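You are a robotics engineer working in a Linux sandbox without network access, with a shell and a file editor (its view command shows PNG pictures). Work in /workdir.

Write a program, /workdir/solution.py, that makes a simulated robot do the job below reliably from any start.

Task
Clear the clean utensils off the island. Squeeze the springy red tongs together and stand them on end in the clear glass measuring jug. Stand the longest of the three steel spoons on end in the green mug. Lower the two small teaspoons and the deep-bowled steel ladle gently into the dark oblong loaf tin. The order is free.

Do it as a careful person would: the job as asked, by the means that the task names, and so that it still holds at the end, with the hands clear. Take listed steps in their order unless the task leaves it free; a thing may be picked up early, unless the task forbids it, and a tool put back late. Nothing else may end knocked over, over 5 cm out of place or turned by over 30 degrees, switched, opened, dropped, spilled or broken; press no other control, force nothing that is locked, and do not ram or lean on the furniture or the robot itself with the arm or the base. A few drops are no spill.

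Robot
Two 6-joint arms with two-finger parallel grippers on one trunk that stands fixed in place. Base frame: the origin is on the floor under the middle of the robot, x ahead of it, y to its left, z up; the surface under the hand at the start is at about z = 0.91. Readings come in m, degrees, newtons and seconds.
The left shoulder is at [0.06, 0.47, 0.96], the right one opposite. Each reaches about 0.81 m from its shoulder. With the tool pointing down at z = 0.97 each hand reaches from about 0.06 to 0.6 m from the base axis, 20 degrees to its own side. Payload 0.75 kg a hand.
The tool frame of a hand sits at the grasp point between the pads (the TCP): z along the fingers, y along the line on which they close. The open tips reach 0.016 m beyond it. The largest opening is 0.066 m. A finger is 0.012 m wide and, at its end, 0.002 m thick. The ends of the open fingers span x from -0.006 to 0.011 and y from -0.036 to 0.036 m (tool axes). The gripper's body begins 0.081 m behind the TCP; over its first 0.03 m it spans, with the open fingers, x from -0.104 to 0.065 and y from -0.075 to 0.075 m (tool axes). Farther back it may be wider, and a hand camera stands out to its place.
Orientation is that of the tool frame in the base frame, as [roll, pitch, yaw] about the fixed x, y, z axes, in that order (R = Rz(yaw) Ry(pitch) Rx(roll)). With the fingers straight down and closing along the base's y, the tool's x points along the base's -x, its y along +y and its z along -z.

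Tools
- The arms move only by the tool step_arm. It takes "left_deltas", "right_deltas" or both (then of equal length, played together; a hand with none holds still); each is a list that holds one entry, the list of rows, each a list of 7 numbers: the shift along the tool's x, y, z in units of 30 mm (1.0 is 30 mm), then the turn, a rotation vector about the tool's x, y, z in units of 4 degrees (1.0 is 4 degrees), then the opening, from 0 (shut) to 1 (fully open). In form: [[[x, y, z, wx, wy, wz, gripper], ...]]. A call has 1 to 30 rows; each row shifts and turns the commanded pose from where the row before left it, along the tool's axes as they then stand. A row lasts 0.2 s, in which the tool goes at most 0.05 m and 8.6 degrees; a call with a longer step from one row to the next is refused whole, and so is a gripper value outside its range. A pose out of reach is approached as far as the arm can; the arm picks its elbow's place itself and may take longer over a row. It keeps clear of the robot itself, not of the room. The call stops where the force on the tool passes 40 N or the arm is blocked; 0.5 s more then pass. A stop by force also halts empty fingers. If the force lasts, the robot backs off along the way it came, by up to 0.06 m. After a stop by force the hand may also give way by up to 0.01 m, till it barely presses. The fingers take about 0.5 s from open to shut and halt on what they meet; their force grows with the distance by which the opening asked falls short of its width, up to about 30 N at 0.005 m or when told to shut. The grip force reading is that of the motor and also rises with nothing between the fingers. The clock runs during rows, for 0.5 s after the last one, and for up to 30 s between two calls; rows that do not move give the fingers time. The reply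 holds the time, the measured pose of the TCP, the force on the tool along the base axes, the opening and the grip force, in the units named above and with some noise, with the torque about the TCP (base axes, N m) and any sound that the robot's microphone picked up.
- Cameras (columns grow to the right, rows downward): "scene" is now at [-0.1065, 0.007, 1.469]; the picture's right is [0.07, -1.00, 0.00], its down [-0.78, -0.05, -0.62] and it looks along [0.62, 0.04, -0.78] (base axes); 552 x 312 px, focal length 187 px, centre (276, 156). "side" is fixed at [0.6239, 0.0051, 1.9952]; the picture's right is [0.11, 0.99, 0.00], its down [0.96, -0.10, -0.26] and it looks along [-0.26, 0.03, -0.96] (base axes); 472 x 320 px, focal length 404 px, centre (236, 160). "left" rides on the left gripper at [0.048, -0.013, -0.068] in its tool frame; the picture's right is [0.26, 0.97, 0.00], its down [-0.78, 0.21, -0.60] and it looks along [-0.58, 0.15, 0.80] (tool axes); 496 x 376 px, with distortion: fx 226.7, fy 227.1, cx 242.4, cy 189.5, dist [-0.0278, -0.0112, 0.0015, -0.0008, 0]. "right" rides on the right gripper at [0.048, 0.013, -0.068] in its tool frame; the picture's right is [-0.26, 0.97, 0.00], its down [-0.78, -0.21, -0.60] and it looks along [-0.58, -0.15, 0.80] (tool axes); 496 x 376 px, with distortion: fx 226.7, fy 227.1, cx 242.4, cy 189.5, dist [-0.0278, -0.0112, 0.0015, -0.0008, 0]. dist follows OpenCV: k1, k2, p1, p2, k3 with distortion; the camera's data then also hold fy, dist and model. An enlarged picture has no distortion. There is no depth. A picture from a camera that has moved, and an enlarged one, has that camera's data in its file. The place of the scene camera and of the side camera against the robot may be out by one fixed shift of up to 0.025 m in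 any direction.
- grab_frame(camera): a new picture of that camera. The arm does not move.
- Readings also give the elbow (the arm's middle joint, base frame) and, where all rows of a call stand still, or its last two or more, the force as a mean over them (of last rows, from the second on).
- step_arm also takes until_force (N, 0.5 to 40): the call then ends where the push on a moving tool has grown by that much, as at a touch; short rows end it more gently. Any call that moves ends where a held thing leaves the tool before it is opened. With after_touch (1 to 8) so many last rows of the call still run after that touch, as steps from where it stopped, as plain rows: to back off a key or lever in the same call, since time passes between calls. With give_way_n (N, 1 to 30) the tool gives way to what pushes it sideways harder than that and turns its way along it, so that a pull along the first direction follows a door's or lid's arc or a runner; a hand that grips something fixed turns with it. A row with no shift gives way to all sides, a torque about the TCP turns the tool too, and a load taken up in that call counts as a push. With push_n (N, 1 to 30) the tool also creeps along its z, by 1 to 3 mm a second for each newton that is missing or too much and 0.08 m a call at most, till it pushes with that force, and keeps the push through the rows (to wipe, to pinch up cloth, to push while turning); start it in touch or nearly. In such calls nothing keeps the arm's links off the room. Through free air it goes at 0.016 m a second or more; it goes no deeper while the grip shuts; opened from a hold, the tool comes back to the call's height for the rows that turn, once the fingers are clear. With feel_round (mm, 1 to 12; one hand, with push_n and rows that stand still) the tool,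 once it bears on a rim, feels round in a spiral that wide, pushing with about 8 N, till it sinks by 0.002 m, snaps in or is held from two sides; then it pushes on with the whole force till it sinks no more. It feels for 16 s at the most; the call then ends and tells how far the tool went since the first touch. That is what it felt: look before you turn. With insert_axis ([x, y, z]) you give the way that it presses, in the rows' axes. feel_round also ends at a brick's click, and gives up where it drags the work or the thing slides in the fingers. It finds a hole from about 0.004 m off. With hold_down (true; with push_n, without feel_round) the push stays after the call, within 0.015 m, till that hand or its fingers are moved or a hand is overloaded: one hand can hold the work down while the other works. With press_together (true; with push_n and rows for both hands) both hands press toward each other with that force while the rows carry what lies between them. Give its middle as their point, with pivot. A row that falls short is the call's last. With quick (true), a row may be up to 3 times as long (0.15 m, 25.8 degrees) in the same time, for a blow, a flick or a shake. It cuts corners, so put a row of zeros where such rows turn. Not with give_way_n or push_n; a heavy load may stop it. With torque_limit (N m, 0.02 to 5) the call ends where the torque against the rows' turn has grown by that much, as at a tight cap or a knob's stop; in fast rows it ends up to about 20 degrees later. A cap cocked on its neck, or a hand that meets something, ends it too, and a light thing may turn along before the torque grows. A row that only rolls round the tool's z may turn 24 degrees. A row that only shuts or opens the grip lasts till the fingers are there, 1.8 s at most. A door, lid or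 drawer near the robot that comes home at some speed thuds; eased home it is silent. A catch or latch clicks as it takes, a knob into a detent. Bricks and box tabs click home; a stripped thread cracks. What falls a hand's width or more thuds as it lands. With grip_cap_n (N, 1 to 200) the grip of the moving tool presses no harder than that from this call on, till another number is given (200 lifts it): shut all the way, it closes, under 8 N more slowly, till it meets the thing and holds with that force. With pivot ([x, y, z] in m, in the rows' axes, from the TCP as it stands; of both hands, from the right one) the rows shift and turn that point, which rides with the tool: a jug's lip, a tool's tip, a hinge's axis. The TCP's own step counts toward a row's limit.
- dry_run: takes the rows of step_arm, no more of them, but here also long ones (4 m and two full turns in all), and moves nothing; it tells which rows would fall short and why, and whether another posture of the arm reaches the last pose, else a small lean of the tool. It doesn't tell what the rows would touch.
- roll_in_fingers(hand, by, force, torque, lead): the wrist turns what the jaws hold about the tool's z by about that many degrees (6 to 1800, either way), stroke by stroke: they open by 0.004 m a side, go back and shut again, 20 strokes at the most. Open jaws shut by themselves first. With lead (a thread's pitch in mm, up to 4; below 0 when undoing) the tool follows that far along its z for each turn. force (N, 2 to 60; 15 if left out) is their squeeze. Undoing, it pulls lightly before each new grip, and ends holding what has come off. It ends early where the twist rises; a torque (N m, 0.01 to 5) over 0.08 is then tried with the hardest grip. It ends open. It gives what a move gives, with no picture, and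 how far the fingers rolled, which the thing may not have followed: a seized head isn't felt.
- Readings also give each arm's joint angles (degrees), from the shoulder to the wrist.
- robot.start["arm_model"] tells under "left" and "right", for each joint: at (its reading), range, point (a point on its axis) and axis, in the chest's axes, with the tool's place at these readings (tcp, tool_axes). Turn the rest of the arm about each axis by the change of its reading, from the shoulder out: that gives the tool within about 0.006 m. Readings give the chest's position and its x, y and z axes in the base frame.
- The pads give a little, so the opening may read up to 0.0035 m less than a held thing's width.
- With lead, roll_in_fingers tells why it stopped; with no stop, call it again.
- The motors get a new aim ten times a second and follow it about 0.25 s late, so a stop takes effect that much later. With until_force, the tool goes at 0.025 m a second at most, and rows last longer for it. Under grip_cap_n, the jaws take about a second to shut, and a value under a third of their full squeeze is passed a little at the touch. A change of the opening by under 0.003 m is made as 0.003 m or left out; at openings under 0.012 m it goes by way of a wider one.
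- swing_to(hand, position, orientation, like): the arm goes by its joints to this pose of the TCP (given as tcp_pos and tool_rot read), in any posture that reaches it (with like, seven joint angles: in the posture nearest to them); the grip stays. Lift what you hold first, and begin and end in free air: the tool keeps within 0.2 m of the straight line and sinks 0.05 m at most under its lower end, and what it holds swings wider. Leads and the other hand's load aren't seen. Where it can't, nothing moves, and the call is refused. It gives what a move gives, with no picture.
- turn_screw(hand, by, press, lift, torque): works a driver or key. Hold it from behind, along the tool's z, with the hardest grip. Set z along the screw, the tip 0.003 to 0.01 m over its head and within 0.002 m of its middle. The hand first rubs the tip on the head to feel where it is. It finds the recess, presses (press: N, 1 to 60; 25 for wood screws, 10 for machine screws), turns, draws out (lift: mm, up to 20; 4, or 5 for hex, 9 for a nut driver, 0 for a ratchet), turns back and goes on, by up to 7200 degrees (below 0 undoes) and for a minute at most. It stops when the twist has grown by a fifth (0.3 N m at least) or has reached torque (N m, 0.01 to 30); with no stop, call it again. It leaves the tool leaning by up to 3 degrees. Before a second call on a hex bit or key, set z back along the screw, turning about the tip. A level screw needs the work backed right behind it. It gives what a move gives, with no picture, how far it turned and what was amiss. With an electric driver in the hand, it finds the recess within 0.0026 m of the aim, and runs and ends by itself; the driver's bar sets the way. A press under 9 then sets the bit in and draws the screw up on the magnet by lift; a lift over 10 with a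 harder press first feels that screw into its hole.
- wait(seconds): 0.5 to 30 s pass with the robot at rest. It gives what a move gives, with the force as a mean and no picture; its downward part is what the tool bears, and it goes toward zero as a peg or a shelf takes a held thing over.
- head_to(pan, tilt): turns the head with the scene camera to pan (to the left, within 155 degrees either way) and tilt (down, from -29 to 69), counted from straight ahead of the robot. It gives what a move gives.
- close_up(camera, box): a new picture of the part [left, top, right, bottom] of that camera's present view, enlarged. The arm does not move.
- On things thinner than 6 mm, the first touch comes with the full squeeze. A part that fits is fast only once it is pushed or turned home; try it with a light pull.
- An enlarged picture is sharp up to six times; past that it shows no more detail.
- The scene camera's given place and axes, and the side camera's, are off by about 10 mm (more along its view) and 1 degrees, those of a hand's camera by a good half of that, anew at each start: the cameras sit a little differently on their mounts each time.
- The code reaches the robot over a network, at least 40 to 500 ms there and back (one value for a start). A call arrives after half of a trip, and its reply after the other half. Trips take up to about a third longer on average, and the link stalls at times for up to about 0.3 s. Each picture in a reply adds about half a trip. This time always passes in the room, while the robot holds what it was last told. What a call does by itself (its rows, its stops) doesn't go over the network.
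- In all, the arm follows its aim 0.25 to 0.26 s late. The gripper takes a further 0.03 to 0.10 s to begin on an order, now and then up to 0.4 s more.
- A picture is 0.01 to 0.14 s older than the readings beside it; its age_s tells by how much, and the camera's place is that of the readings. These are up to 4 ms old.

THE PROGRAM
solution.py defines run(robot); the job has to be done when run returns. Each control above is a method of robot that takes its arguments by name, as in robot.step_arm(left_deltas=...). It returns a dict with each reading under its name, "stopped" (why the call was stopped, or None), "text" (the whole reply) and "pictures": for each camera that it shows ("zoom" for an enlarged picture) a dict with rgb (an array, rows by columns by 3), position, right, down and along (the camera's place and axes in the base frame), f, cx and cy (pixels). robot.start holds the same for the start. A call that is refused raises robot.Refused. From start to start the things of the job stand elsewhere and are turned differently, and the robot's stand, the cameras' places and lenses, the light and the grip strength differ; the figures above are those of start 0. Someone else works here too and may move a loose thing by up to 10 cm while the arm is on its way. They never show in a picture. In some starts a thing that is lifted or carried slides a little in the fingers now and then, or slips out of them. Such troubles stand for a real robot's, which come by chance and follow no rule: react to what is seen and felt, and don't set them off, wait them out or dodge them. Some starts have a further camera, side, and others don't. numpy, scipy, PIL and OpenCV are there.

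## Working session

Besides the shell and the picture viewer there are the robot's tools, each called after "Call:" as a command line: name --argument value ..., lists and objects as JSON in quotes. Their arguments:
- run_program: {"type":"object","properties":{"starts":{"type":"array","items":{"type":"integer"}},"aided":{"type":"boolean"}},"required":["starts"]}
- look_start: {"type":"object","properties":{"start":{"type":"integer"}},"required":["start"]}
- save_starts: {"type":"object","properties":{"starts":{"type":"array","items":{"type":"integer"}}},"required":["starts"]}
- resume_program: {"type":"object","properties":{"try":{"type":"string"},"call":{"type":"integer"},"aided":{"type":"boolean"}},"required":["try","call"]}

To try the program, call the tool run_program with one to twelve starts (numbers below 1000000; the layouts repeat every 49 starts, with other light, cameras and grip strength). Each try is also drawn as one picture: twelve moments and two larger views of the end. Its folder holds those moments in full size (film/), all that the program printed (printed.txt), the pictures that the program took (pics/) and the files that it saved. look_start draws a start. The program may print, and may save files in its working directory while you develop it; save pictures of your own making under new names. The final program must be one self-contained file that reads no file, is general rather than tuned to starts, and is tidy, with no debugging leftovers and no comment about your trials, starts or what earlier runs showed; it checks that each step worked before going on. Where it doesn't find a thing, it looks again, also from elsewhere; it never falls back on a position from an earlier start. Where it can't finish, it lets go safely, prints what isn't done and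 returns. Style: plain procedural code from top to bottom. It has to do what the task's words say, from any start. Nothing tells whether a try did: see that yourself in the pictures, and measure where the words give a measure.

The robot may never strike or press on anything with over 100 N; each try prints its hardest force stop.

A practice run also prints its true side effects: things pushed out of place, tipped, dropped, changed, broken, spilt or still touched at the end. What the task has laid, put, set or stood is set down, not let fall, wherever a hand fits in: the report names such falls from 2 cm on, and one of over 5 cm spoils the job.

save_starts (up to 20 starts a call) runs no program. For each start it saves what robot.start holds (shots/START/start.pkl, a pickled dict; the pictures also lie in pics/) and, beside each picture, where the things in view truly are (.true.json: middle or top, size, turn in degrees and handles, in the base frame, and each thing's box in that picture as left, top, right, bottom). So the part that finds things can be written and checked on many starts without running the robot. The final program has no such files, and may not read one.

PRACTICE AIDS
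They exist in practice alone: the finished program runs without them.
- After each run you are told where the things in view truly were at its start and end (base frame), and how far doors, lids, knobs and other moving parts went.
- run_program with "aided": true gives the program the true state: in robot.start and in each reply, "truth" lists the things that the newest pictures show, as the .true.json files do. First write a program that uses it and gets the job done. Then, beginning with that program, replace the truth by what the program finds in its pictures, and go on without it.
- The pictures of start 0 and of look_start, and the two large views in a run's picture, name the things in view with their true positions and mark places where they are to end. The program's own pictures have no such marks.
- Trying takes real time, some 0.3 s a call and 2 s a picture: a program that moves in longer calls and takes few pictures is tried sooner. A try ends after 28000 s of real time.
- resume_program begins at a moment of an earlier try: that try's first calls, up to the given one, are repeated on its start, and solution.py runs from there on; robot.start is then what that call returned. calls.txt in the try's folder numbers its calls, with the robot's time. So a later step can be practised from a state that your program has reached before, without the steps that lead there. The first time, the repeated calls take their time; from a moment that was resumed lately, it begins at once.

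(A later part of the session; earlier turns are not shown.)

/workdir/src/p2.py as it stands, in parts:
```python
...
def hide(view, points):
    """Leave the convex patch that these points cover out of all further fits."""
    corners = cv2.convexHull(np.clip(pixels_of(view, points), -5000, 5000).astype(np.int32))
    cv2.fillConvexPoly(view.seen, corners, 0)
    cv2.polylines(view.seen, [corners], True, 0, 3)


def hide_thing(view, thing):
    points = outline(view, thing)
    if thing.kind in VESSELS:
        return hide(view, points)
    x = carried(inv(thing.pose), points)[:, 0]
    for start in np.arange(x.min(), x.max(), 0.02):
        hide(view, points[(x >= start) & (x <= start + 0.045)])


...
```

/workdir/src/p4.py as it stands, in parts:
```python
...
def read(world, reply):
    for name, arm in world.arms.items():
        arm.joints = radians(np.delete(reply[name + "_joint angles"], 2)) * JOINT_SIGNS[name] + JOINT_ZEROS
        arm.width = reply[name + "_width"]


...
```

```bash
cd /workdir && python - <<'E'
s=open('src/p2.py').read()
s=s.replace("""    for start in np.arange(x.min(), x.max(), 0.02):
        hide(view, points[(x >= start) & (x <= start + 0.045)])""","""    for start in np.sort(x)[::4]:
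        hide(view, points[(x >= start) & (x <= start + 0.055)])""")
open('src/p2.py','w').write(s)
E
export OMP_NUM_THREADS=1 OPENBLAS_NUM_THREADS=1; python dev/fake.py 0 '[0,13]' > /tmp/a 2>&1 & python dev/fake.py 1 '[43]'> /tmp/b 2>&1; wait; cat /tmp/a /tmp/b
```

```text
0 14s missing [] err [1.8 0.4 2.6 5.7 4.  1.3 1.1 1.6] yaw [-0.8  1.  -0.5 -0.5  0.1]
level 0.68 0.0021
find tin [(0.68), (0.5), (0.48), (0.45), (0.44), (0.36)] [(0.68)]
find mug [(0.73), (0.73), (0.73), (0.71), (0.31), (0.31)] [(0.73)]
find tongs [(0.73), (0.73), (0.46), (0.32), (0.3), (0.28)] [(0.78)]
find jug [(0.47), (0.46), (0.45), (0.37), (0.27), (0.2)] [(0.4)]
find ladle [(0.38), (0.3), (0.3), (0.29), (0.27), (0.27)] [(0.36)]
find spoon [(0.39), (0.38), (0.35), (0.35), (0.26), (0.26)] [(0.43)]
find teaspoon [(0.38), (0.38), (0.34), (0.33), (0.23), (0.23)] [(0.47)]
find teaspoon [(0.34), (0.33), (0.27), (0.21), (0.2), (0.17)] [(0.4)]
13 11s missing [] err [2.1 1.  2.5 2.6 1.6 0.7 1.8 0.9] yaw [-1.3  1.6 -1.7 -0.5 -0.1]
level 0.67 0.0315
find tin [(0.66), (0.66), (0.47), (0.47), (0.41), (0.36)] [(0.67)]
find mug [(0.72), (0.72), (0.72), (0.72), (0.67), (0.67)] [(0.74)]
find tongs [(0.75), (0.73), (0.6), (0.5), (0.46), (0.38)] [(0.82)]
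find jug [(0.42), (0.41), (0.28), (0.26), (0.22), (0.22)] [(0.39)]
find ladle [(0.39), (0.37), (0.37), (0.36), (0.36), (0.3)] [(0.42), (0.31), (0.27)]
find spoon [(0.38), (0.37), (0.37), (0.36), (0.33), (0.21)] [(0.42), (0.33), (0.22)]
find teaspoon [(0.53), (0.53), (0.42), (0.35), (0.28), (0.23)] [(0.57)]
find teaspoon [(0.42), (0.35), (0.34), (0.28), (0.23), (0.21)] [(0.47)]
2 14s missing [] err [104.1  23.   99.8  67.1 289.   77.7  93.1 183.5] yaw [  0.2 -36.6   0.4   0.6 -47.7]
25 12s missing [] err [3.  2.1 2.  5.7 1.4 0.9 1.9 1.7] yaw [ 0.1  1.6 -1.6 -0.6 -0.6]
41 13s missing [] err [2.7 5.  1.6 3.1 2.9 1.9 1.4 3.9] yaw [-0.3  2.3  0.3  0.5  0.9]
6 17s missing [] err [3.5 0.6 0.9 0.7 2.1 0.4 3.6 1. ] yaw [0.8 4.  1.1 0.7 0.9]
1 16s missing [] err [ 86.1  39.1  78.4  58.7  75.9  64.   89.5 465.2] yaw [ 0.3  2.7  0.5 -0.1 -8.4]
16 12s missing [] err [ 55.8  49.9  81.7  67.1 532.9   9.   62.9 471.7] yaw [   2.9 -158.1    0.4    2.1  176.8]
20 14s missing [] err [ 73.7  29.7  70.   45.9 350.1  57.4  54.2  42.8] yaw [  1.5 -62.   -0.6  -1.1  -1. ]
33 12s missing [] err [4.5 1.  2.1 4.9 1.4 2.  1.3 0.9] yaw [-0.9  2.1 -0.9 -0.9 -1.9]
43 13s missing [] err [0.7 1.6 0.9 1.6 1.5 1.3 1.3 1.3] yaw [ 1.8  3.8  0.1 -0.5 -0.3]
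level 0.65 0.0069
find tin [(0.65), (0.64), (0.47), (0.45), (0.45), (0.45)] [(0.65)]
find mug [(0.73), (0.73), (0.72), (0.71), (0.32), (0.32)] [(0.77), (0.76)]
find tongs [(0.36), (0.34), (0.32), (0.31), (0.29), (0.28)] [(0.47), (0.39)]
find jug [(0.46), (0.46), (0.19), (0.15), (0.14), (0.11)] [(0.43)]
find ladle [(0.45), (0.37), (0.32), (0.31), (0.3), (0.27)] [(0.41), (0.36)]
find spoon [(0.43), (0.4), (0.37), (0.33), (0.24), (0.24)] [(0.5)]
find teaspoon [(0.35), (0.31), (0.26), (0.25), (0.23), (0.22)] [(0.44)]
find teaspoon [(0.31), (0.26), (0.25), (0.25), (0.22), (0.18)] [(0.33), (0.3)]
7 15s missing [] err [3.1 1.3 0.7 3.  2.8 0.4 4.4 1. ] yaw [ 0.   4.7  0.9 -0.1  0.1]
```

```bash
cd /workdir && ls && wc -l src/*.py && cat dev/build.sh && cat dev/wrap.py && cat src/p1.py
```

```text
dev
pics
runs
shots
solution.py
src
start0
  119 src/p1.py
  249 src/p2.py
   56 src/p3.py
  100 src/p4.py
  205 src/p5.py
  264 src/p6.py
  993 total
#!/bin/bash
cd /workdir
if [ "$1" = final ]; then cat src/p[1-9].py | grep -v '#DEV' > solution.py; else cat src/p[1-9].py dev/wrap.py > solution.py; fi
python -m py_compile solution.py && wc -l solution.py; rm -rf __pycache__


import pickle, copy, traceback, time
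LOG = []; NOTES = []
def note(*a):
    NOTES.append("%d " % len([l for l in LOG if l[0] != 'keep']) + " ".join(str(x).replace("np.float64", "").replace("np.float32", "") for x in a))
def slim(x):
    if isinstance(x, SimpleNamespace): return SimpleNamespace(**{k: slim(v) for k, v in vars(x).items() if k not in ("cues", "widened")})
    if isinstance(x, list): return [slim(v) for v in x]
    return copy.deepcopy(x)
def keep(tag, **kw):
    LOG.append(("keep", tag, {k: slim(v) for k, v in kw.items()}))
class Proxy:
    def __init__(s, r): s.r = r; s.start = r.start; s.Refused = r.Refused; LOG.append(("start", {}, r.start))
    def __getattr__(s, n):
        def f(**kw):
            o = getattr(s.r, n)(**kw); LOG.append((n, kw, o))
            if o.get("stopped") and "as much as was asked" not in o["stopped"]: note("STOP", o["stopped"])
            return o
        return f
real_run = run
def run(robot):
    np.set_printoptions(suppress=True, precision=4, linewidth=200)
    try: real_run(Proxy(robot))
    except Exception: print(traceback.format_exc()[-700:]); note(traceback.format_exc())
    finally:
        note("cpu", time.process_time())
        open("notes.txt", "w").write("\n".join(NOTES) + "\n"); pickle.dump(LOG, open("log.pkl", "wb"))
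"""Clear the utensils off the island: teaspoons and ladle into the loaf tin, the long spoon
into the mug, the tongs into the measuring jug.

The things are found by fitting outline models to the head camera's pictures. Each arm is then
calibrated against that map with its own camera. Every utensil is looked at again before it is
gripped, measured in the hand before it goes in, set down by touch and checked afterwards.
Lengths are in metres, angles in radians, poses are 4 x 4 matrices (often stacks of them).
"""
from types import SimpleNamespace

import cv2
import numpy as np
from numpy import degrees, pi, radians
from numpy.linalg import inv, norm
from scipy.optimize import least_squares
from scipy.spatial import cKDTree
from scipy.spatial.transform import Rotation

TABLE = 0.91
RANDOM = np.random.default_rng(0)


class Trouble(Exception):
    """A step did not work out; the message says which."""


# ---------------------------------------------------------------- geometry

def pose(x=0.0, y=0.0, z=0.0, roll=0.0, pitch=0.0, yaw=0.0):
    """The pose with this position and these turns about x, y and z; arrays give a stack."""
    values = np.stack(np.broadcast_arrays(x, y, z, roll, pitch, yaw), -1).astype(float)
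    flat = values.reshape(-1, 6)
    result = np.tile(np.eye(4), (len(flat), 1, 1))
    result[:, :3, :3] = Rotation.from_euler("xyz", flat[:, 3:]).as_matrix()
    result[:, :3, 3] = flat[:, :3]
    return result.reshape(values.shape[:-1] + (4, 4))


def place_of(frame):
    return frame[..., :3, 3]


def carried(frame, points):
    """Points given in a frame (or in each of a stack), in the frame's parent."""
    return np.asarray(points) @ np.swapaxes(frame[..., :3, :3], -1, -2) + frame[..., None, :3, 3]


def step_between(start, end):
    """Shift and rotation vector from one pose to another, in the first one's axes."""
    change = inv(start) @ end
    return place_of(change), Rotation.from_matrix(change[..., :3, :3]).as_rotvec()


def over(value, limit):
    return np.maximum(value - limit, 0)


def search(rate, start, spread, levels, count=200):
    """Evolve parameter rows towards the highest rate(rows, level); gives the best and its rate."""
    best = np.atleast_2d(start).astype(float)
    for done, level in enumerate(levels):
        first, second, third = best[RANDOM.integers(len(best), size=(3, count))]
        noise = RANDOM.normal(size=first.shape) * spread * 0.03 ** (done / (len(levels) - 1))
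        rows = np.vstack([best, first + (second - third) * RANDOM.uniform(0, 0.7, (count, 1)) + noise])
        rates = rate(rows, level)
        best = rows[np.argsort(-rates)[:max(12, count // 40)]]
    return best[0], rates.max()


# ---------------------------------------------------------------- the arms' kinematics

SIDE = {"left": 1, "right": -1}
JOINT_SIGNS = {"left": np.array([-1, 1, 1, -1, 1, -1]), "right": np.ones(6)}
JOINT_ZEROS = radians([0, 11.31, -11.31, 0, 0, 0])
JOINT_LOW = radians([-100, -60, 15, -150, 14, -167])
JOINT_HIGH = radians([100, 79, 160, 150, 120, 167])
UPPER_ARM, FOREARM, HAND = 0.30594, 0.3, 0.2
WRIST_REACH = 0.595


def shoulder(arm):
    return np.array([0.06, 0.47 * SIDE[arm.name], 0.96])


def chain(arm, joints):
    """Poses of elbow, wrist and tool for these joint angles, on an ideal arm."""
    swing, lift, bend, twist, flex, spin = np.moveaxis(joints, -1, 0)
    elbow = pose(*shoulder(arm), pitch=lift, yaw=swing) @ pose(z=UPPER_ARM)
    wrist = elbow @ pose(pitch=bend) @ pose(z=FOREARM)
    return elbow, wrist, wrist @ pose(pitch=flex, yaw=twist) @ pose(z=HAND, yaw=spin)


def tool_pose(arm, joints=None):
    """Where the calibrated arm's tool is in the map at these joint readings (or at present)."""
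    return arm.base @ chain(arm, (arm.joints if joints is None else joints) + arm.offsets)[2]


def joints_for(arm, tool):
    """Joint readings for a tool pose. Beyond the wrist's reach the tool leans about its TCP."""
    tool = inv(arm.base) @ tool
    point = place_of(tool) - shoulder(arm)
    distance = norm(point, axis=-1, keepdims=True)
    allowed = np.arccos(np.clip((distance ** 2 + HAND ** 2 - WRIST_REACH ** 2) / (2 * distance * HAND), -1, 1))
    angle = np.arccos(np.clip((tool[..., :3, 2] * point).sum(-1, keepdims=True) / distance, -1, 1))
    axis = np.cross(tool[..., :3, 2], point)
    lean = axis / (norm(axis, axis=-1, keepdims=True) + 1e-9) * over(angle, allowed)
    axes = Rotation.from_rotvec(lean.reshape(-1, 3)).as_matrix().reshape(lean.shape + (3,)) @ tool[..., :3, :3]
    x, y, z = np.moveaxis(point - HAND * axes[..., 2], -1, 0)
    span = np.minimum(x * x + y * y + z * z, WRIST_REACH ** 2)
    bend = np.arccos(np.clip((span - UPPER_ARM ** 2 - FOREARM ** 2) / (2 * UPPER_ARM * FOREARM), -1, 1))
    swing = np.arctan2(y, x)
    lift = np.arctan2(np.hypot(x, y), z) - np.arctan2(FOREARM * np.sin(bend), UPPER_ARM + FOREARM * np.cos(bend))
    rest = np.swapaxes(pose(pitch=lift + bend, yaw=swing)[..., :3, :3], -1, -2) @ axes
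    twist = np.arctan2(rest[..., 1, 2], rest[..., 0, 2])
    flex = np.arccos(np.clip(rest[..., 2, 2], -1, 1))
    spin = np.arctan2(rest[..., 2, 1], -rest[..., 2, 0])
    return (np.stack([swing, lift, bend, twist, flex, spin], -1) - arm.offsets + pi) % (2 * pi) - pi
```

```bash
cd /workdir && cat src/p2.py src/p3.py
```

```text
# ---------------------------------------------------------------- models of the things
# A model has a row for each point: position, tangent, cue and weight (below 0: the cue should be
# absent). The origin is under the thing's middle; x points to the bowl or the tips.

EDGE, BUSY, RED, GREEN, DARK = -1, 8, 9, 10, 11


def part(points, cue, weight):
    points = np.asarray(points, float)
    tangents = np.gradient(points, axis=0) if len(points) > 1 else np.ones((1, 3))
    return np.c_[points, tangents, np.full(len(points), cue), np.full(len(points), weight / len(points))]


def line(x, y, z):
    return np.stack(np.broadcast_arrays(x, y, z), -1).astype(float)


def arc(long, wide, z, count, half_angle=None, x=0.0):
    half = radians(half_angle or 180 - 180 / count)
    angles = np.linspace(-half, half, count)
    return line(x + long * np.cos(angles), wide * np.sin(angles), z)


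def strip(x, half, z, weight):
    """A flat handle: two edges with a clear table beside them."""
    return [piece for side in (-1, 1) for piece in (
        part(line(x, side * half, z), EDGE, weight / 2),
        part(line(x, side * (half + 0.01), z), BUSY, -weight / 3))]


def spoon_model(size):
    x = np.linspace(-0.088, 0.027, 10)
    half = np.interp(x, [-0.08, 0.029], [0.006, 0.0026])
    z = np.interp(x, [-0.075, -0.05, -0.026, 0, 0.027], [0.0025, 0.0045, 0.008, 0.013, 0.0165])
    return np.vstack(strip(x * size, half * size, z * size, 0.48) + [
        part(line(-0.0945, [-0.002, 0.002], 0.003) * size, EDGE, 0.1),
        part(line(-0.0945 * size - np.array([0.009, 0.016]), 0, 0.003), BUSY, -0.15),
        part(arc(0.031, 0.0195, 0.013, 16, 150, 0.0635) * size, EDGE, 0.42),
        part(arc(0.031 * size + 0.01, 0.0195 * size + 0.011, 0.011 * size, 10, 140, 0.0635 * size), BUSY, -0.25)])


def ladle_model():
    x = np.linspace(-0.08, 0.05, 12)
    half = np.interp(x, [-0.08, -0.03, 0.02], [0.0085, 0.006, 0.0048])
    z = np.interp(x, [-0.08, -0.05, -0.02, 0, 0.02, 0.05], [0.031, 0.023, 0.0135, 0.008, 0.004, 0.002])
    rim = carried(pose(0.07, 0, 0.032, pitch=radians(-70)), arc(0.028, 0.028, 0, 14, 150))
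    return np.vstack(strip(x, half, z, 0.5) + [
        part(line(-0.1, [-0.006, 0.006], 0.022), EDGE, 0.06),
        part([[-0.114, 0, 0.022]], BUSY, -0.07),
        part(rim, EDGE, 0.3),
        part(line(0.1, [-0.006, 0.006], 0.025), EDGE, 0.04),
        part(line(0.085, [0, 0.012, -0.012, 0], [0.03, 0.035, 0.035, 0.045]), BUSY, 0.1)])


def tongs_model(gape):
    """Red grips and tips with bare steel between them; gape is half the distance of the tips."""
    pieces = [part([[-0.125, 0, 0.028], [-0.14, 0, 0.015]], RED, 0.08)]
    for side in (-1, 1):
        for x, beside, weight in ((np.linspace(-0.099, 0.037, 16), 0, 0.27), (np.linspace(0.09, 0.135, 8), 0, 0.19),
                                  (np.array([0.044, 0.046, 0.081, 0.083, 0.142, 0.146]), 0, -0.14),
                                  (np.linspace(-0.1, 0.13, 6), 0.028, -0.1)):
            y = side * (np.interp(x, [-0.127, 0.142], [0.0065, gape]) + beside)
            across, up = np.resize([[-0.002, -0.007], [0.002, 0.007], [0.002, -0.007], [-0.002, 0.007]], (len(x), 2)).T
            pieces.append(part(line(x, y + across, 0.015 + up), RED, weight))
    return np.vstack(pieces)


def oblong(long, wide, z, count):
    along = np.linspace(-0.85, 0.85, count)
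    return [edge for side in (-1, 1) for edge in (line(long * along, side * wide, z),
                                                  line(side * long, wide * along, z))]


def tin_model():
    return np.vstack([part(edge, cue, weight)
                      for grow, cue, weight in ((0, EDGE, 0.15), (-0.006, DARK, 0.1), (0.007, DARK, -0.08))
                      for edge in oblong(0.125 + grow, 0.065 + grow, 0.07, 6)])


def flanks(foot, top, low, high, weight):
    """The outline of a round vessel, whose model is always turned to face the camera."""
    return [part(line(0, side * np.linspace(foot, top, 6), np.linspace(low, high, 6)), EDGE, weight / 2)
            for side in (-1, 1)]


def mug_model():
    return np.vstack(flanks(0.0378, 0.039, 0.012, 0.085, 0.16) + [
        part(arc(0.038, 0.038, 0.0955, 16), EDGE, 0.3),
        part(arc(0.036, 0.036, 0.001, 7, 70), EDGE, 0.12),
        part(np.vstack([arc(0.039, 0.039, z, 5, 55) for z in (0.012, 0.05, 0.086)]), GREEN, 0.42),
        part(np.vstack([arc(0.02, 0.02, 0.095, 5), arc(0.05, 0.05, 0, 5, 70)]), GREEN, -0.3)])


def jug_model():
    return np.vstack(flanks(0.0405, 0.0525, 0.012, 0.105, 0.26) + [
        part(arc(0.054, 0.054, 0.119, 24), EDGE, 0.38),
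        part(arc(0.0385, 0.0385, 0.002, 20), EDGE, 0.36),
        part(np.vstack([arc(0.02, 0.02, 0.007, 6), arc(0.053, 0.053, 0, 6, 70)]), BUSY, -0.3)])


MODELS = {"tin": tin_model(), "mug": mug_model(), "tongs": tongs_model(0.0345), "jug": jug_model(),
          "ladle": ladle_model(), "spoon": spoon_model(1), "teaspoon": spoon_model(0.74)}
ROUND = ("mug", "jug")
VESSELS = ("tin",) + ROUND


# ---------------------------------------------------------------- pictures

def given_camera(picture):
    frame = np.eye(4)
    axes = np.array([picture["right"], picture["down"], picture["along"]], float).T
    frame[:3, :3] = Rotation.from_matrix(axes).as_matrix()
    frame[:3, 3] = picture["position"]
    return frame


def cue_maps(rgb):
    """Maps from 0 to 1: edges in eight directions, any edge, red, green and dark."""
    smooth = cv2.GaussianBlur(rgb.astype(np.float32), (0, 0), 0.9)
    grey = smooth.mean(2)
    light = 8 * (cv2.dilate(grey, np.ones((7, 7))) + 12)
    across, down = cv2.Sobel(grey, cv2.CV_32F, 1, 0) / light, cv2.Sobel(grey, cv2.CV_32F, 0, 1) / light
    slope, direction = np.hypot(across, down), np.arctan2(down, across) + pi / 2
    busy = 1.2 * over(slope, 0.008) / (over(slope, 0.008) + 0.025)
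    ridge = busy * (slope / (cv2.dilate(slope, np.ones((3, 3))) + 1e-6)) ** 1.5
    edges = [ridge * np.square(np.square(np.cos(direction - k * pi / 8))) for k in range(8)]
    red, green, blue = np.moveaxis(smooth, 2, 0)
    tints = [((red - np.maximum(green, blue)) / (red + 10) - 0.25) / 0.2 * ((green - blue) / (red + 10) < 0.15),
             ((green - np.maximum(red, blue)) / (green + 10) - 0.1) / 0.15,
             (0.55 - grey / np.percentile(grey, 85)) / 0.15]
    return np.array(edges + [busy] + [np.clip(tint, 0, 1) for tint in tints], np.float32)


def make_view(picture, camera):
    """A picture without distortion, with its camera's pose in the map and the pixels that count."""
    rgb, focal = picture["rgb"], picture["f"]
    if picture.get("dist") is not None:
        lens = np.array([[focal, 0, picture["cx"] - 0.5], [0, picture["fy"], picture["cy"] - 0.5], [0, 0, 1]])
        plain = lens.copy()
        plain[1, 1] = focal
        rgb = cv2.undistort(rgb, lens, np.array(picture["dist"], float), None, plain)
    seen = np.zeros(rgb.shape[:2], np.float32)
    seen[3:-3, 3:-3] = 1
    return SimpleNamespace(rgb=rgb, camera=camera, focal=focal, centre=np.array([picture["cx"], picture["cy"]]),
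                           seen=seen, cues=cue_maps(rgb), widened={})


def pixels_of(view, points):
    local = carried(inv(view.camera), points)
    return view.centre + view.focal * local[..., :2] / np.maximum(local[..., 2:], 1e-3)


def widened(view, radius):
    """The cue maps, spread so that a model some pixels off still meets them."""
    if radius not in view.widened:
        disc = cv2.getStructuringElement(cv2.MORPH_ELLIPSE, (2 * radius + 1,) * 2)
        view.widened[radius] = np.array([
            cv2.GaussianBlur(cue if index == BUSY else cv2.dilate(cue, disc), (0, 0), 0.6 + 0.5 * radius)
            for index, cue in enumerate(view.cues)])
    return view.widened[radius]


def match(view, model, poses, radius=0):
    """How well the model fits at each pose (1 at best), and how much of it is in sight."""
    frames = (inv(view.camera) @ poses).astype(np.float32)
    model = model.astype(np.float32)
    points = carried(frames, model[:, :3])
    tangents = model[:, 3:6] @ np.swapaxes(frames[..., :3, :3], -1, -2)
    depth = np.maximum(points[..., 2], 1e-3)
    x, y = points[..., 0] / depth, points[..., 1] / depth
    direction = np.arctan2(tangents[..., 1] - y * tangents[..., 2], tangents[..., 0] - x * tangents[..., 2])
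    cue = np.where(model[:, 6] == EDGE, np.rint(direction * (8 / pi)).astype(int) & 7, model[:, 6].astype(int))
    column = np.clip(x * view.focal + view.centre[0], 0, view.seen.shape[1] - 1).astype(int)
    row = np.clip(y * view.focal + view.centre[1], 0, view.seen.shape[0] - 1).astype(int)
    seen, wanted = view.seen[row, column], np.maximum(model[:, 7], 0)
    return (widened(view, radius)[cue, row, column] * seen) @ model[:, 7] + 0.25 * (1 - seen) @ wanted, seen @ wanted


def facing(view, kind, frame):
    """The pose at which a thing's model is seen: round vessels are turned to the camera."""
    if kind not in ROUND:
        return frame
    x, y, z = np.moveaxis(place_of(frame), -1, 0)
    return pose(x, y, z, yaw=np.arctan2(view.camera[1, 3] - y, view.camera[0, 3] - x))


def outline(view, thing):
    model = MODELS[thing.kind]
    points = model[model[:, 7] > 0, :3]
    if thing.kind == "tin":
        points = np.vstack([points] + oblong(0.125, 0.065, 0.07, 2) + oblong(0.112, 0.05, 0, 2))
    return carried(facing(view, thing.kind, thing.pose), points)


def hide(view, points):
    """Leave the convex patch that these points cover out of all further fits."""
    corners = cv2.convexHull(np.clip(pixels_of(view, points), -5000, 5000).astype(np.int32))
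    cv2.fillConvexPoly(view.seen, corners, 0)
    cv2.polylines(view.seen, [corners], True, 0, 3)


def hide_thing(view, thing):
    points = outline(view, thing)
    if thing.kind in VESSELS:
        return hide(view, points)
    x = carried(inv(thing.pose), points)[:, 0]
    for start in np.sort(x)[::4]:
        hide(view, points[(x >= start) & (x <= start + 0.055)])


def fit_lying(view, kind, guess, spread=0.008, rise=0.0):
    """Refine the pose of a thing on the table; with rise its height is free too."""
    reach = view.focal * spread / norm(place_of(guess) - place_of(view.camera))
    ray = place_of(inv(guess) @ view.camera)

    def poses(rows):
        x, y, yaw, z = np.moveaxis(rows, -1, 0)
        return guess @ pose(x + z * ray[0] / ray[2], y + z * ray[1] / ray[2], z, yaw=yaw)

    def rate(rows, radius):
        return match(view, MODELS[kind], facing(view, kind, poses(rows)), radius)[0]

    levels = [min(radius, int(reach * 0.7) + 1) for radius in (6, 6, 3, 3, 1, 1, 0, 0, 0, 0)]
    best, score = search(rate, np.zeros(4), [spread, spread, spread * 9, rise], levels, 300)
    return poses(best), score


def candidates(view, kind, count):
    """The likeliest poses of a kind of thing anywhere within reach in this view."""
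    step = 0.005 if kind != "tin" else 0.01
    x, y = np.mgrid[0.15:0.8:step, -0.65:0.65:step].reshape(2, -1)
    model = MODELS[kind]
    probe = {"tin": ([0, 0, 0.07], DARK), "mug": ([0, 0, 0.03], GREEN), "tongs": ([0, 0, 0.015], RED),
             "jug": ([0, 0.054, 0.118], BUSY)}.get(kind, ([0, 0, 0.01], BUSY))
    likely, in_sight = match(view, part([probe[0]], probe[1], 1), pose(x, y, TABLE), 6 if kind == "tongs" else 1)
    spots = np.c_[x, y][(in_sight > 0) & (likely > (0.03 if kind == "jug" else 0.3))]
    yaws = np.arange(0, {"tin": pi, "mug": 0.01, "jug": 0.01}.get(kind, 2 * pi), radians(6))
    if not len(spots):
        return []
    upright = facing(view, kind, pose(*spots.T, TABLE))
    scores = np.array([match(view, model, upright @ pose(yaw=yaw), 2)[0] for yaw in yaws])
    found = []
    for _ in range(count):
        turn, spot = np.unravel_index(scores.argmax(), scores.shape)
        found.append(fit_lying(view, kind, upright[spot] @ pose(yaw=yaws[turn]), 0.004))
        scores[np.ix_(np.cos(yaws - yaws[turn]) > 0.8, norm(spots - spots[spot], axis=1) < 0.03)] = -9
    return found


# ---------------------------------------------------------------- calibration

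def unhidden(view, thing, things):
    """The model of a thing in the map, without the points that the tin or the mug cover."""
    frame = facing(view, thing.kind, thing.pose)
    model = MODELS[thing.kind].copy()
    model[:, :3], model[:, 3:6] = carried(frame, model[:, :3]), model[:, 3:6] @ frame[:3, :3].T
    eye = place_of(view.camera)
    for other in things:
        nearer = norm(place_of(other.pose) - eye) < norm(place_of(frame) - eye) or thing.kind not in VESSELS
        if other.kind in ("tin", "mug") and other is not thing and nearer:
            hull = cv2.convexHull(pixels_of(view, outline(view, other)).astype(np.float32))
            model = model[[cv2.pointPolygonTest(hull, tuple(pixel), True) < -2
                           for pixel in pixels_of(view, model[:, :3])]]
    return model


def register(view, things):
    """Find a hand camera's true pose from the mapped things in its picture; gives their pixels."""
    for spread, levels, count in (([0.012] * 3 + [0.06] * 3, [6, 6, 3, 3, 3, 1, 1], 2000),
                                  ([0.003] * 3 + [0.008] * 3, [1, 1, 1, 0, 0, 0, 0, 0, 0, 0, 0, 0], 400)):
        model, camera = np.vstack([unhidden(view, thing, things) for thing in things]), view.camera

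        def rate(rows, radius):
            return match(view, model, camera @ inv(pose(*rows.T)) @ inv(camera), radius)[0]

        view.camera = camera @ pose(*search(rate, np.zeros(6), spread, levels, count)[0])
    points = np.array([row[:3] for row in model[model[:, 7] > 0][::9]
                       if match(view, np.r_[row[:7], 1][None], np.eye(4))[1]]).reshape(-1, 3)
    score, in_sight = match(view, model, np.eye(4))
    quality = (score - 0.25 * (over(model[:, 7], 0).sum() - in_sight)) / max(in_sight, 2)
    return points, quality


def calibrate(arm):
    """Fit the arm's joint offsets, its place in the map and its camera's seat to what it saw and felt."""
    usual = np.array([0.05] * 6 + [0.015] * 3 + [0.012] * 3 + [0.005] * 3 + [0.008] * 3)
    sighted = np.array([joints for joints, _, _ in arm.sightings])

    def adopt(values):
        values = values * usual
        arm.offsets, arm.seat = values[:6], pose(*values[12:])
        arm.base = pose(0.4, 0, TABLE) @ pose(*values[6:12]) @ pose(-0.4, 0, -TABLE)

    def misses(values):
        adopt(values)
        errors = [values]
        for camera, (_, points, rays) in zip(tool_pose(arm, sighted) @ arm.mount @ arm.seat, arm.sightings):
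            local = carried(inv(camera), points)
            errors.append((local[:, :2] / local[:, 2:] - rays).ravel() / 0.012)
        errors += [[(tool_pose(arm, joints) @ tip)[2, 3] / 0.002 - TABLE / 0.002] for joints, tip in arm.touches]
        return np.concatenate(errors)

    adopt(least_squares(misses, np.zeros(18), loss="soft_l1", f_scale=1.5).x)
```

```bash
cd /workdir && cat src/p4.py src/p5.py
```

```text
# ---------------------------------------------------------------- moving

FULLY_OPEN = 0.066
FINGER_LENGTH = 0.016


def read(world, reply):
    for name, arm in world.arms.items():
        arm.joints = radians(np.delete(reply[name + "_joint angles"], 2)) * JOINT_SIGNS[name] + JOINT_ZEROS
        arm.width = reply[name + "_width"]


def drag(joints, directions):
    """How far sag and friction leave each joint from its aim after moving in these directions."""
    load = np.sin(joints[..., 1:2])
    sag = np.array([0, 0.86, 0.25, 0, 0, 0]) + np.array([0, 1.2, 0.12, 0, 0, 0]) * load
    friction = np.array([0.22, 0.95, 0.5, 0.37, 0.27, 0.27]) + np.array([0, 0.45, -0.1, 0, 0, 0]) * load
    return radians(sag - friction * directions)


def row_sizes(poses):
    """The steps between poses as shares of the longest row allowed."""
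    shifts, turns = step_between(poses[:-1], poses[1:])
    return np.maximum(norm(shifts, axis=1) / 0.048, norm(turns, axis=1) / radians(8.3))


def between(knots, places):
    return np.stack([np.interp(places, np.arange(len(knots)), column) for column in knots.T], -1)


def follow(world, arm, path, pace=0.9, **options):
    """Run through these joint readings with an eased start and end; gives why it stopped, if it did."""
    knots = np.vstack([arm.joints, path])
    fine = np.linspace(0, len(knots) - 1, 20 * len(knots))
    effort = np.r_[0, np.cumsum(row_sizes(chain(arm, between(knots, fine))[2]) + 1e-9)]
    count = int(effort[-1] / pace) + 3
    speeds = np.minimum(3, 1 + np.minimum(np.arange(count), np.arange(count)[::-1]))
    stations = between(knots, np.interp(np.cumsum(speeds) / speeds.sum() * effort[-1], effort, fine))
    aims = [arm.aim]
    for before, station in zip(np.vstack([arm.joints, stations]), stations):
        arm.directions = np.where(abs(station - before) > radians(0.02), np.sign(station - before), arm.directions)
        aim = station - drag(station, arm.directions)
        parts = int(row_sizes(chain(arm, np.array([aims[-1], aim]))[2])[0]) + 1
        aims += list(np.linspace(aims[-1], aim, parts + 1)[1:])
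    poses = chain(arm, np.array(aims))[2]
    shifts, turns = step_between(poses[:-1], poses[1:])
    rows = np.c_[shifts / 0.03, degrees(turns) / 4, np.full(len(shifts), arm.opening / FULLY_OPEN)]
    for first in range(0, len(rows), 30):
        reply = world.robot.step_arm(**{arm.name + "_deltas": [rows[first:first + 30].tolist()]}, **options)
        read(world, reply)
        if reply["stopped"]:
            arm.aim = arm.joints
            return reply["stopped"]
    arm.aim = aims[-1] if options else arm.joints - drag(arm.joints, arm.directions)
    return None


def straight(arm, target):
    """Joint readings along the straight line from where the tool is to the target."""
    start = tool_pose(arm)
    shift, turn = step_between(start, target)
    shares = np.linspace(0, 1, 9)[1:, None]
    steps = pose(*(shares * shift).T)
    steps[:, :3, :3] = Rotation.from_rotvec(shares * turn).as_matrix()
    path = np.unwrap(np.vstack([arm.joints, joints_for(arm, start @ steps)]), axis=0)[1:]
    return np.clip(path, JOINT_LOW - radians(6), JOINT_HIGH + radians(6))


def move(world, arm, path, pace=0.9):
    stopped = follow(world, arm, path, pace)
    if stopped:
        raise Trouble(f"the {arm.name} arm was {stopped}")


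def move_straight(world, arm, target, pace=0.5):
    move(world, arm, straight(arm, target), pace)


def lower_to_touch(world, arm, target):
    """Go slowly towards the target till something bears; a stop by mere friction is tried again."""
    for _ in range(5):
        before = place_of(tool_pose(arm))
        if not follow(world, arm, straight(arm, target), 0.1, until_force=4):
            return False
        if norm(place_of(tool_pose(arm)) - before) < 0.0012:
            break
    return True


def set_opening(world, arm, opening, steps=1):
    rows = [[0.0] * 6 + [float(width / FULLY_OPEN)]
            for width in np.linspace(min(arm.width, FULLY_OPEN), opening, steps + 1)[1:]]
    arm.opening = opening
    read(world, world.robot.step_arm(**{arm.name + "_deltas": [rows]}))


def lifted(frame, height):
    return pose(z=height) @ frame


# ---------------------------------------------------------------- planning

TONGS_SHUT = tongs_model(0.006)
FLOOR = {"tin": 0.002, "mug": 0.007, "jug": 0.007}
RIM = {"tin": 0.07, "mug": 0.095, "jug": 0.119}
# For each utensil: its vessel, the best place along it to grip, how far from there is still good,
# the opening before the grip and after it, and the place of its bowl's or tips' end.
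HANDLING = {
    "teaspoon": SimpleNamespace(vessel="tin", grip=-0.008, leeway=0.012, opening=0.032, release=0.018, end=0.07),
    "ladle": SimpleNamespace(vessel="tin", grip=-0.012, leeway=0.025, opening=0.038, release=0.024, end=0.1),
    "spoon": SimpleNamespace(vessel="mug", grip=-0.025, leeway=0.01, opening=0.034, release=0.04, end=0.0945),
    "tongs": SimpleNamespace(vessel="jug", grip=-0.025, leeway=0.015, opening=0.053, release=0.066, end=0.138)}


def held_model(kind):
    return TONGS_SHUT if kind == "tongs" else MODELS[kind]


def finger_balls(opening):
    """Balls (x, y, z, radius) that fill the two wedge-shaped fingers, in the tool's axes."""
    balls = []
    for back in (0.004, 0.015, 0.028, 0.042, 0.056, 0.07):
        radius = min(0.0015 + 0.22 * back, 0.015)
        balls += [[0.0025 + edge * (0.007 + 0.243 * back - radius), side * (opening / 2 + radius),
                   FINGER_LENGTH - back, radius] for side in (-1, 1) for edge in (-1, 1)]
    return np.array(balls)


def body_balls(arm):
    rail = [[x, y, -0.096, 0.016] for x in (-0.015, 0.015) for y in (-0.06, -0.03, 0, 0.03, 0.06)]
    return np.array(rail + [[0.054, -0.014 * SIDE[arm.name], -0.08, 0.018], [-0.055, 0, -0.112, 0.024],
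                            [-0.09, 0, -0.118, 0.026], [0, 0, -0.14, 0.045], [0, 0, -HAND, 0.04]])


def obstacles(world, ignored=None):
    """Points on everything that is mapped."""
    clouds = [np.zeros((1, 3))]
    for thing in world.things:
        if thing is ignored or thing.placed:
            continue
        if thing.kind == "tin":
            points = [edge for z in np.linspace(0.01, 0.07, 7)
                      for edge in oblong(0.107 + 0.16 * z, 0.047 + 0.16 * z, z, 25)] + oblong(0.125, 0.065, 0.07, 25)
        elif thing.kind in ROUND:
            foot, top = (0.037, 0.038) if thing.kind == "mug" else (0.039, 0.054)
            points = [arc(*[foot + (top - foot) * share] * 2, RIM[thing.kind] * share, 36)
                      for share in np.linspace(0, 1, 10)]
        else:
            points = [MODELS[thing.kind][MODELS[thing.kind][:, 7] > 0, :3]]
        clouds.append(carried(thing.pose, np.vstack(points)))
    for thing in world.things:
        if thing.placed and HANDLING[thing.kind].vessel in ROUND:
            clouds.append(carried(thing.pose, line(np.linspace(-1, 0, 12) * HANDLING[thing.kind].end, 0, 0.01)))
    return cKDTree(np.vstack(clouds))


def gaps(arm, joints, cloud, balls):
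    """For balls on the tool and along the forearm: the gap to the obstacles, and their undersides."""
    _, wrist, tool = (arm.base @ frame for frame in chain(arm, joints + arm.offsets))
    centres = np.concatenate([carried(tool, balls[:, :3]), carried(wrist, line(0, 0, [-0.07, -0.14]))], -2)
    radii = np.r_[balls[:, 3], 0.04, 0.04]
    distances = np.minimum(cloud.query(centres, distance_upper_bound=0.08)[0], 0.08)
    return distances - radii, centres - line(0, 0, radii)


def posture_cost(arm, tools, cloud, opening, margin, may_lean):
    """Joint readings for stacks of tool poses (one stack a stage), and what speaks against them."""
    joints = joints_for(arm, tools)
    reached = tool_pose(arm, joints)
    fingers = finger_balls(opening)
    gap, undersides = gaps(arm, joints, cloud, np.vstack([fingers, body_balls(arm)]))
    lean = np.arccos(np.clip((reached[..., :3, 2] * tools[..., :3, 2]).sum(-1), -1, 1))
    cost = 3 * degrees(over(joints, JOINT_HIGH) + over(JOINT_LOW, joints)).sum(-1)
    cost += 3000 * norm(place_of(reached) - place_of(tools), axis=-1)
    cost += degrees(lean) * np.array(may_lean)[:, None]
    cost += 3 * (over(margin, gap.min(-1)) / 0.01) ** 2 + 20 * over(margin / 4, gap.min(-1)) / 0.01
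    cost += (over(TABLE + 0.07, undersides[..., len(fingers):, 2].min(-1)) / 0.015) ** 2
    return joints, cost.sum(0) + 0.2 * degrees(over(abs(np.diff(joints, axis=0)), 0.7)).sum((0, -1))


def grasp_pose(item, flip, rows):
    """Fingertips on the table astride the handle; rows hold the place along it and three tilts."""
    along, tilt, side, skew = np.moveaxis(rows, -1, 0)
    rise = HANDLING[item.kind].opening / 2 * abs(np.sin(side)) + 0.007 * abs(np.sin(tilt)) + 0.008 * np.cos(tilt)
    return (item.pose @ pose(along, 0, rise, side, tilt, skew) @ pose(roll=pi, yaw=flip * pi)
            @ pose(-0.0025, 0, 0.008 - FINGER_LENGTH))


def look_poses(item, grasp, flip):
    """Where the hand camera sees the whole item, and where it takes its last look."""
    ahead = item[:3, 0] * (-0.04 if flip else 0.05)
    return pose(*(ahead + [0, 0, 0.12])) @ grasp, lifted(grasp, 0.045)


def in_hand(tool, item):
    """The item's pose in the tool's axes once the fingers have centred and aligned it."""
    seen = inv(tool) @ item
    axis = seen[..., :3, 0]
    return pose(seen[..., 0, 3], 0, seen[..., 2, 3], pitch=np.arctan2(-axis[..., 2], axis[..., 0])) \
        @ pose(roll=pi * (np.cross(axis, seen[..., :3, 2])[..., 1] > 0))


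def pick_cost(arm, item, flip, rows, cloud):
    handling = HANDLING[item.kind]
    grasp = grasp_pose(item, flip, rows)
    stages = np.array([*look_poses(item.pose, grasp, flip), grasp, lifted(grasp, 0.11)])
    joints, cost = posture_cost(arm, stages, cloud, handling.opening, 0.018, [0, 0, 1, 0])
    cost += (((rows - [handling.grip, 0, 0, 0]) / [handling.leeway, *radians([16, 7, 4])]) ** 2).sum(-1)
    return joints[-1], cost + 5 * over(abs(rows[:, 0] - handling.grip) / handling.leeway, 1.5)


def item_stages(vessel, kind, rows):
    """The item's poses above the vessel, half way in and at rest."""
    if vessel.kind == "tin":
        along, aside, tilt, side, turn = np.moveaxis(rows, -1, 0)
        rest = vessel.pose @ pose(along, aside, FLOOR["tin"], side, tilt) @ pose(yaw=turn)
        return np.array([lifted(rest, 0.095), lifted(rest, 0.045), rest])
    heading, lean, side = np.moveaxis(rows, -1, 0)
    upright = pose(roll=side) @ pose(roll=pi, pitch=pi / 2 + lean) @ pose(-HANDLING[kind].end, 0, -0.013)
    axis = pose(*place_of(vessel.pose), yaw=heading)
    back, rim = -0.014 if kind == "spoon" else -0.004, RIM[vessel.kind]
    return np.array([axis @ pose(x, 0, z) @ upright
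                     for x, z in ((-0.008, rim + 0.025), (-0.008, rim / 2), (back, FLOOR[vessel.kind]))])


def place_choices(world, arm, vessel, kind):
    """The ways to put an item in: for each the best figures and how far from them is still good."""
    if vessel.kind != "tin":
        heading = np.arctan2(*(place_of(vessel.pose) - shoulder(arm))[1::-1])
        return [(np.array([heading, radians(22 if kind == "spoon" else 15), 0]), radians([35, 4, 2.5]))]
    if kind == "ladle":
        return [(np.array([0, 0, 0, 0, turn]), np.r_[0.002, 0.004, radians([2.5, 7, 2])]) for turn in (0, pi)]
    taken = [(inv(vessel.pose) @ thing.pose)[1, 3] for thing in world.things
             if thing.placed and thing.kind == "teaspoon"]
    sides = [-np.sign(taken[0]) or 1] if taken else [-1, 1]
    return [(np.array([0, 0.02 * side, 0, 0, turn]), np.r_[0.014, 0.007, radians([5, 9, 5])])
            for turn in (0, pi) for side in sides]


def place_cost(arm, vessel, kind, grip, choice, rows, cloud):
    tools = item_stages(vessel, kind, rows) @ inv(grip)
    cost = (((rows - choice[0]) / choice[1]) ** 2).sum(-1)
    if vessel.kind == "tin":
        joints, posture = posture_cost(arm, tools, cloud, HANDLING[kind].release, 0.014, [0, 0.05, 2])
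        return joints[0], cost + posture + 3000 * over(abs(rows[:, 0]) + HANDLING[kind].end, 0.1)
    tools = np.concatenate([tools, tools[-1:] @ pose(z=-0.07)])
    joints, posture = posture_cost(arm, tools, cloud, HANDLING[kind].release, 0.018, [2, 2, 2, 0])
    return joints[0], cost + posture + 0.1 * degrees(over(radians(24), joints[..., 4].min(0)))


def plan_job(world, item, vessel):
    """Choose arm, grip and way of putting in, all together."""
    cloud, handling, plans = obstacles(world, item), HANDLING[item.kind], []
    for arm in world.arms.values():
        if max(norm(place_of(thing.pose) - shoulder(arm)) for thing in (item, vessel)) > 0.82:
            continue
        for flip in (0, 1):
            for choice in place_choices(world, arm, vessel, item.kind):
                def rate(rows, _):
                    start, picking = pick_cost(arm, item, flip, rows[:, :4], cloud)
                    grip = in_hand(grasp_pose(item, flip, rows[:, :4]), item.pose)
                    end, placing = place_cost(arm, vessel, item.kind, grip, choice, rows[:, 4:], cloud)
                    return -(picking + placing + 0.3 * abs(end - start).max(-1) + 0.1 * abs(start - arm.joints).max(-1))

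                spread = np.r_[handling.leeway, radians([20, 8, 5]), choice[1]]
                best, score = search(rate, np.r_[handling.grip, 0, 0, 0, choice[0]], spread, range(14), 60)
                plans.append(SimpleNamespace(arm=arm, flip=flip, grasp=best[:4], choice=choice, cost=-score))
    return min(plans, key=lambda plan: plan.cost, default=None)


def plan_placing(world, arm, item, vessel, grip, choice):
    """The tool's poses above the vessel, half way in and at rest, for an item held like this."""
    cloud = obstacles(world, item)

    def rate(rows, _):
        return -(place_cost(arm, vessel, item.kind, grip, choice, rows, cloud)[1]
                 + 0.3 * abs(joints_for(arm, item_stages(vessel, item.kind, rows)[0] @ inv(grip)) - arm.joints).max(-1))

    best, score = search(rate, choice[0], choice[1], range(14), 80)
    return item_stages(vessel, item.kind, best), -score


def travel(world, arm, goal, load=None, grip=None):
    """Cross to these joint readings on the lowest way that clears everything."""
    cloud = obstacles(world, load)
    balls = np.vstack([finger_balls(arm.opening), body_balls(arm)])
    if load:
        model = held_model(load.kind)
        points = carried(grip, model[model[:, 7] > 0][::2, :3])
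        balls = np.vstack([balls, np.c_[points, np.full(len(points), 0.003)]])
    mapped = np.array([place_of(thing.pose) for thing in world.things] + [[0.4, 0, 0]])
    ends = np.array([arm.joints, np.clip(goal, JOINT_LOW - radians(6), JOINT_HIGH + radians(6))])
    ways = []
    for height in np.arange(0, 0.21, 0.02):
        raised = np.unwrap([ends, joints_for(arm, lifted(tool_pose(arm, ends), height))], axis=0)[1]
        raised = np.clip(raised, JOINT_LOW - radians(6), JOINT_HIGH + radians(6))
        knots = np.array([ends[0], 0.9 * raised[0] + 0.1 * raised[1], 0.1 * raised[0] + 0.9 * raised[1], ends[1]])
        gap, under = gaps(arm, between(knots, np.r_[0:1:5j, 1:2:25j, 2:3:5j]), cloud, balls)
        unmapped = (under[..., 0] > mapped[:, 0].max() + 0.08) | (abs(under[..., 1]) > abs(mapped[:, 1]).max() + 0.1)
        room = np.minimum(gap, under[..., 2] - TABLE - np.where(unmapped, 0.13, 0.06)).min(-1)
        wanted = np.minimum(0.03, np.interp(np.arange(35), [0, 5, 29, 34], [room[0], 0.03, 0.03, room[-1]]))
        ways.append((100 * over(wanted, room).max() + 3 * height, knots))
    move(world, arm, min(ways, key=lambda way: way[0])[1][1:], 0.75 if load else 0.95)
```

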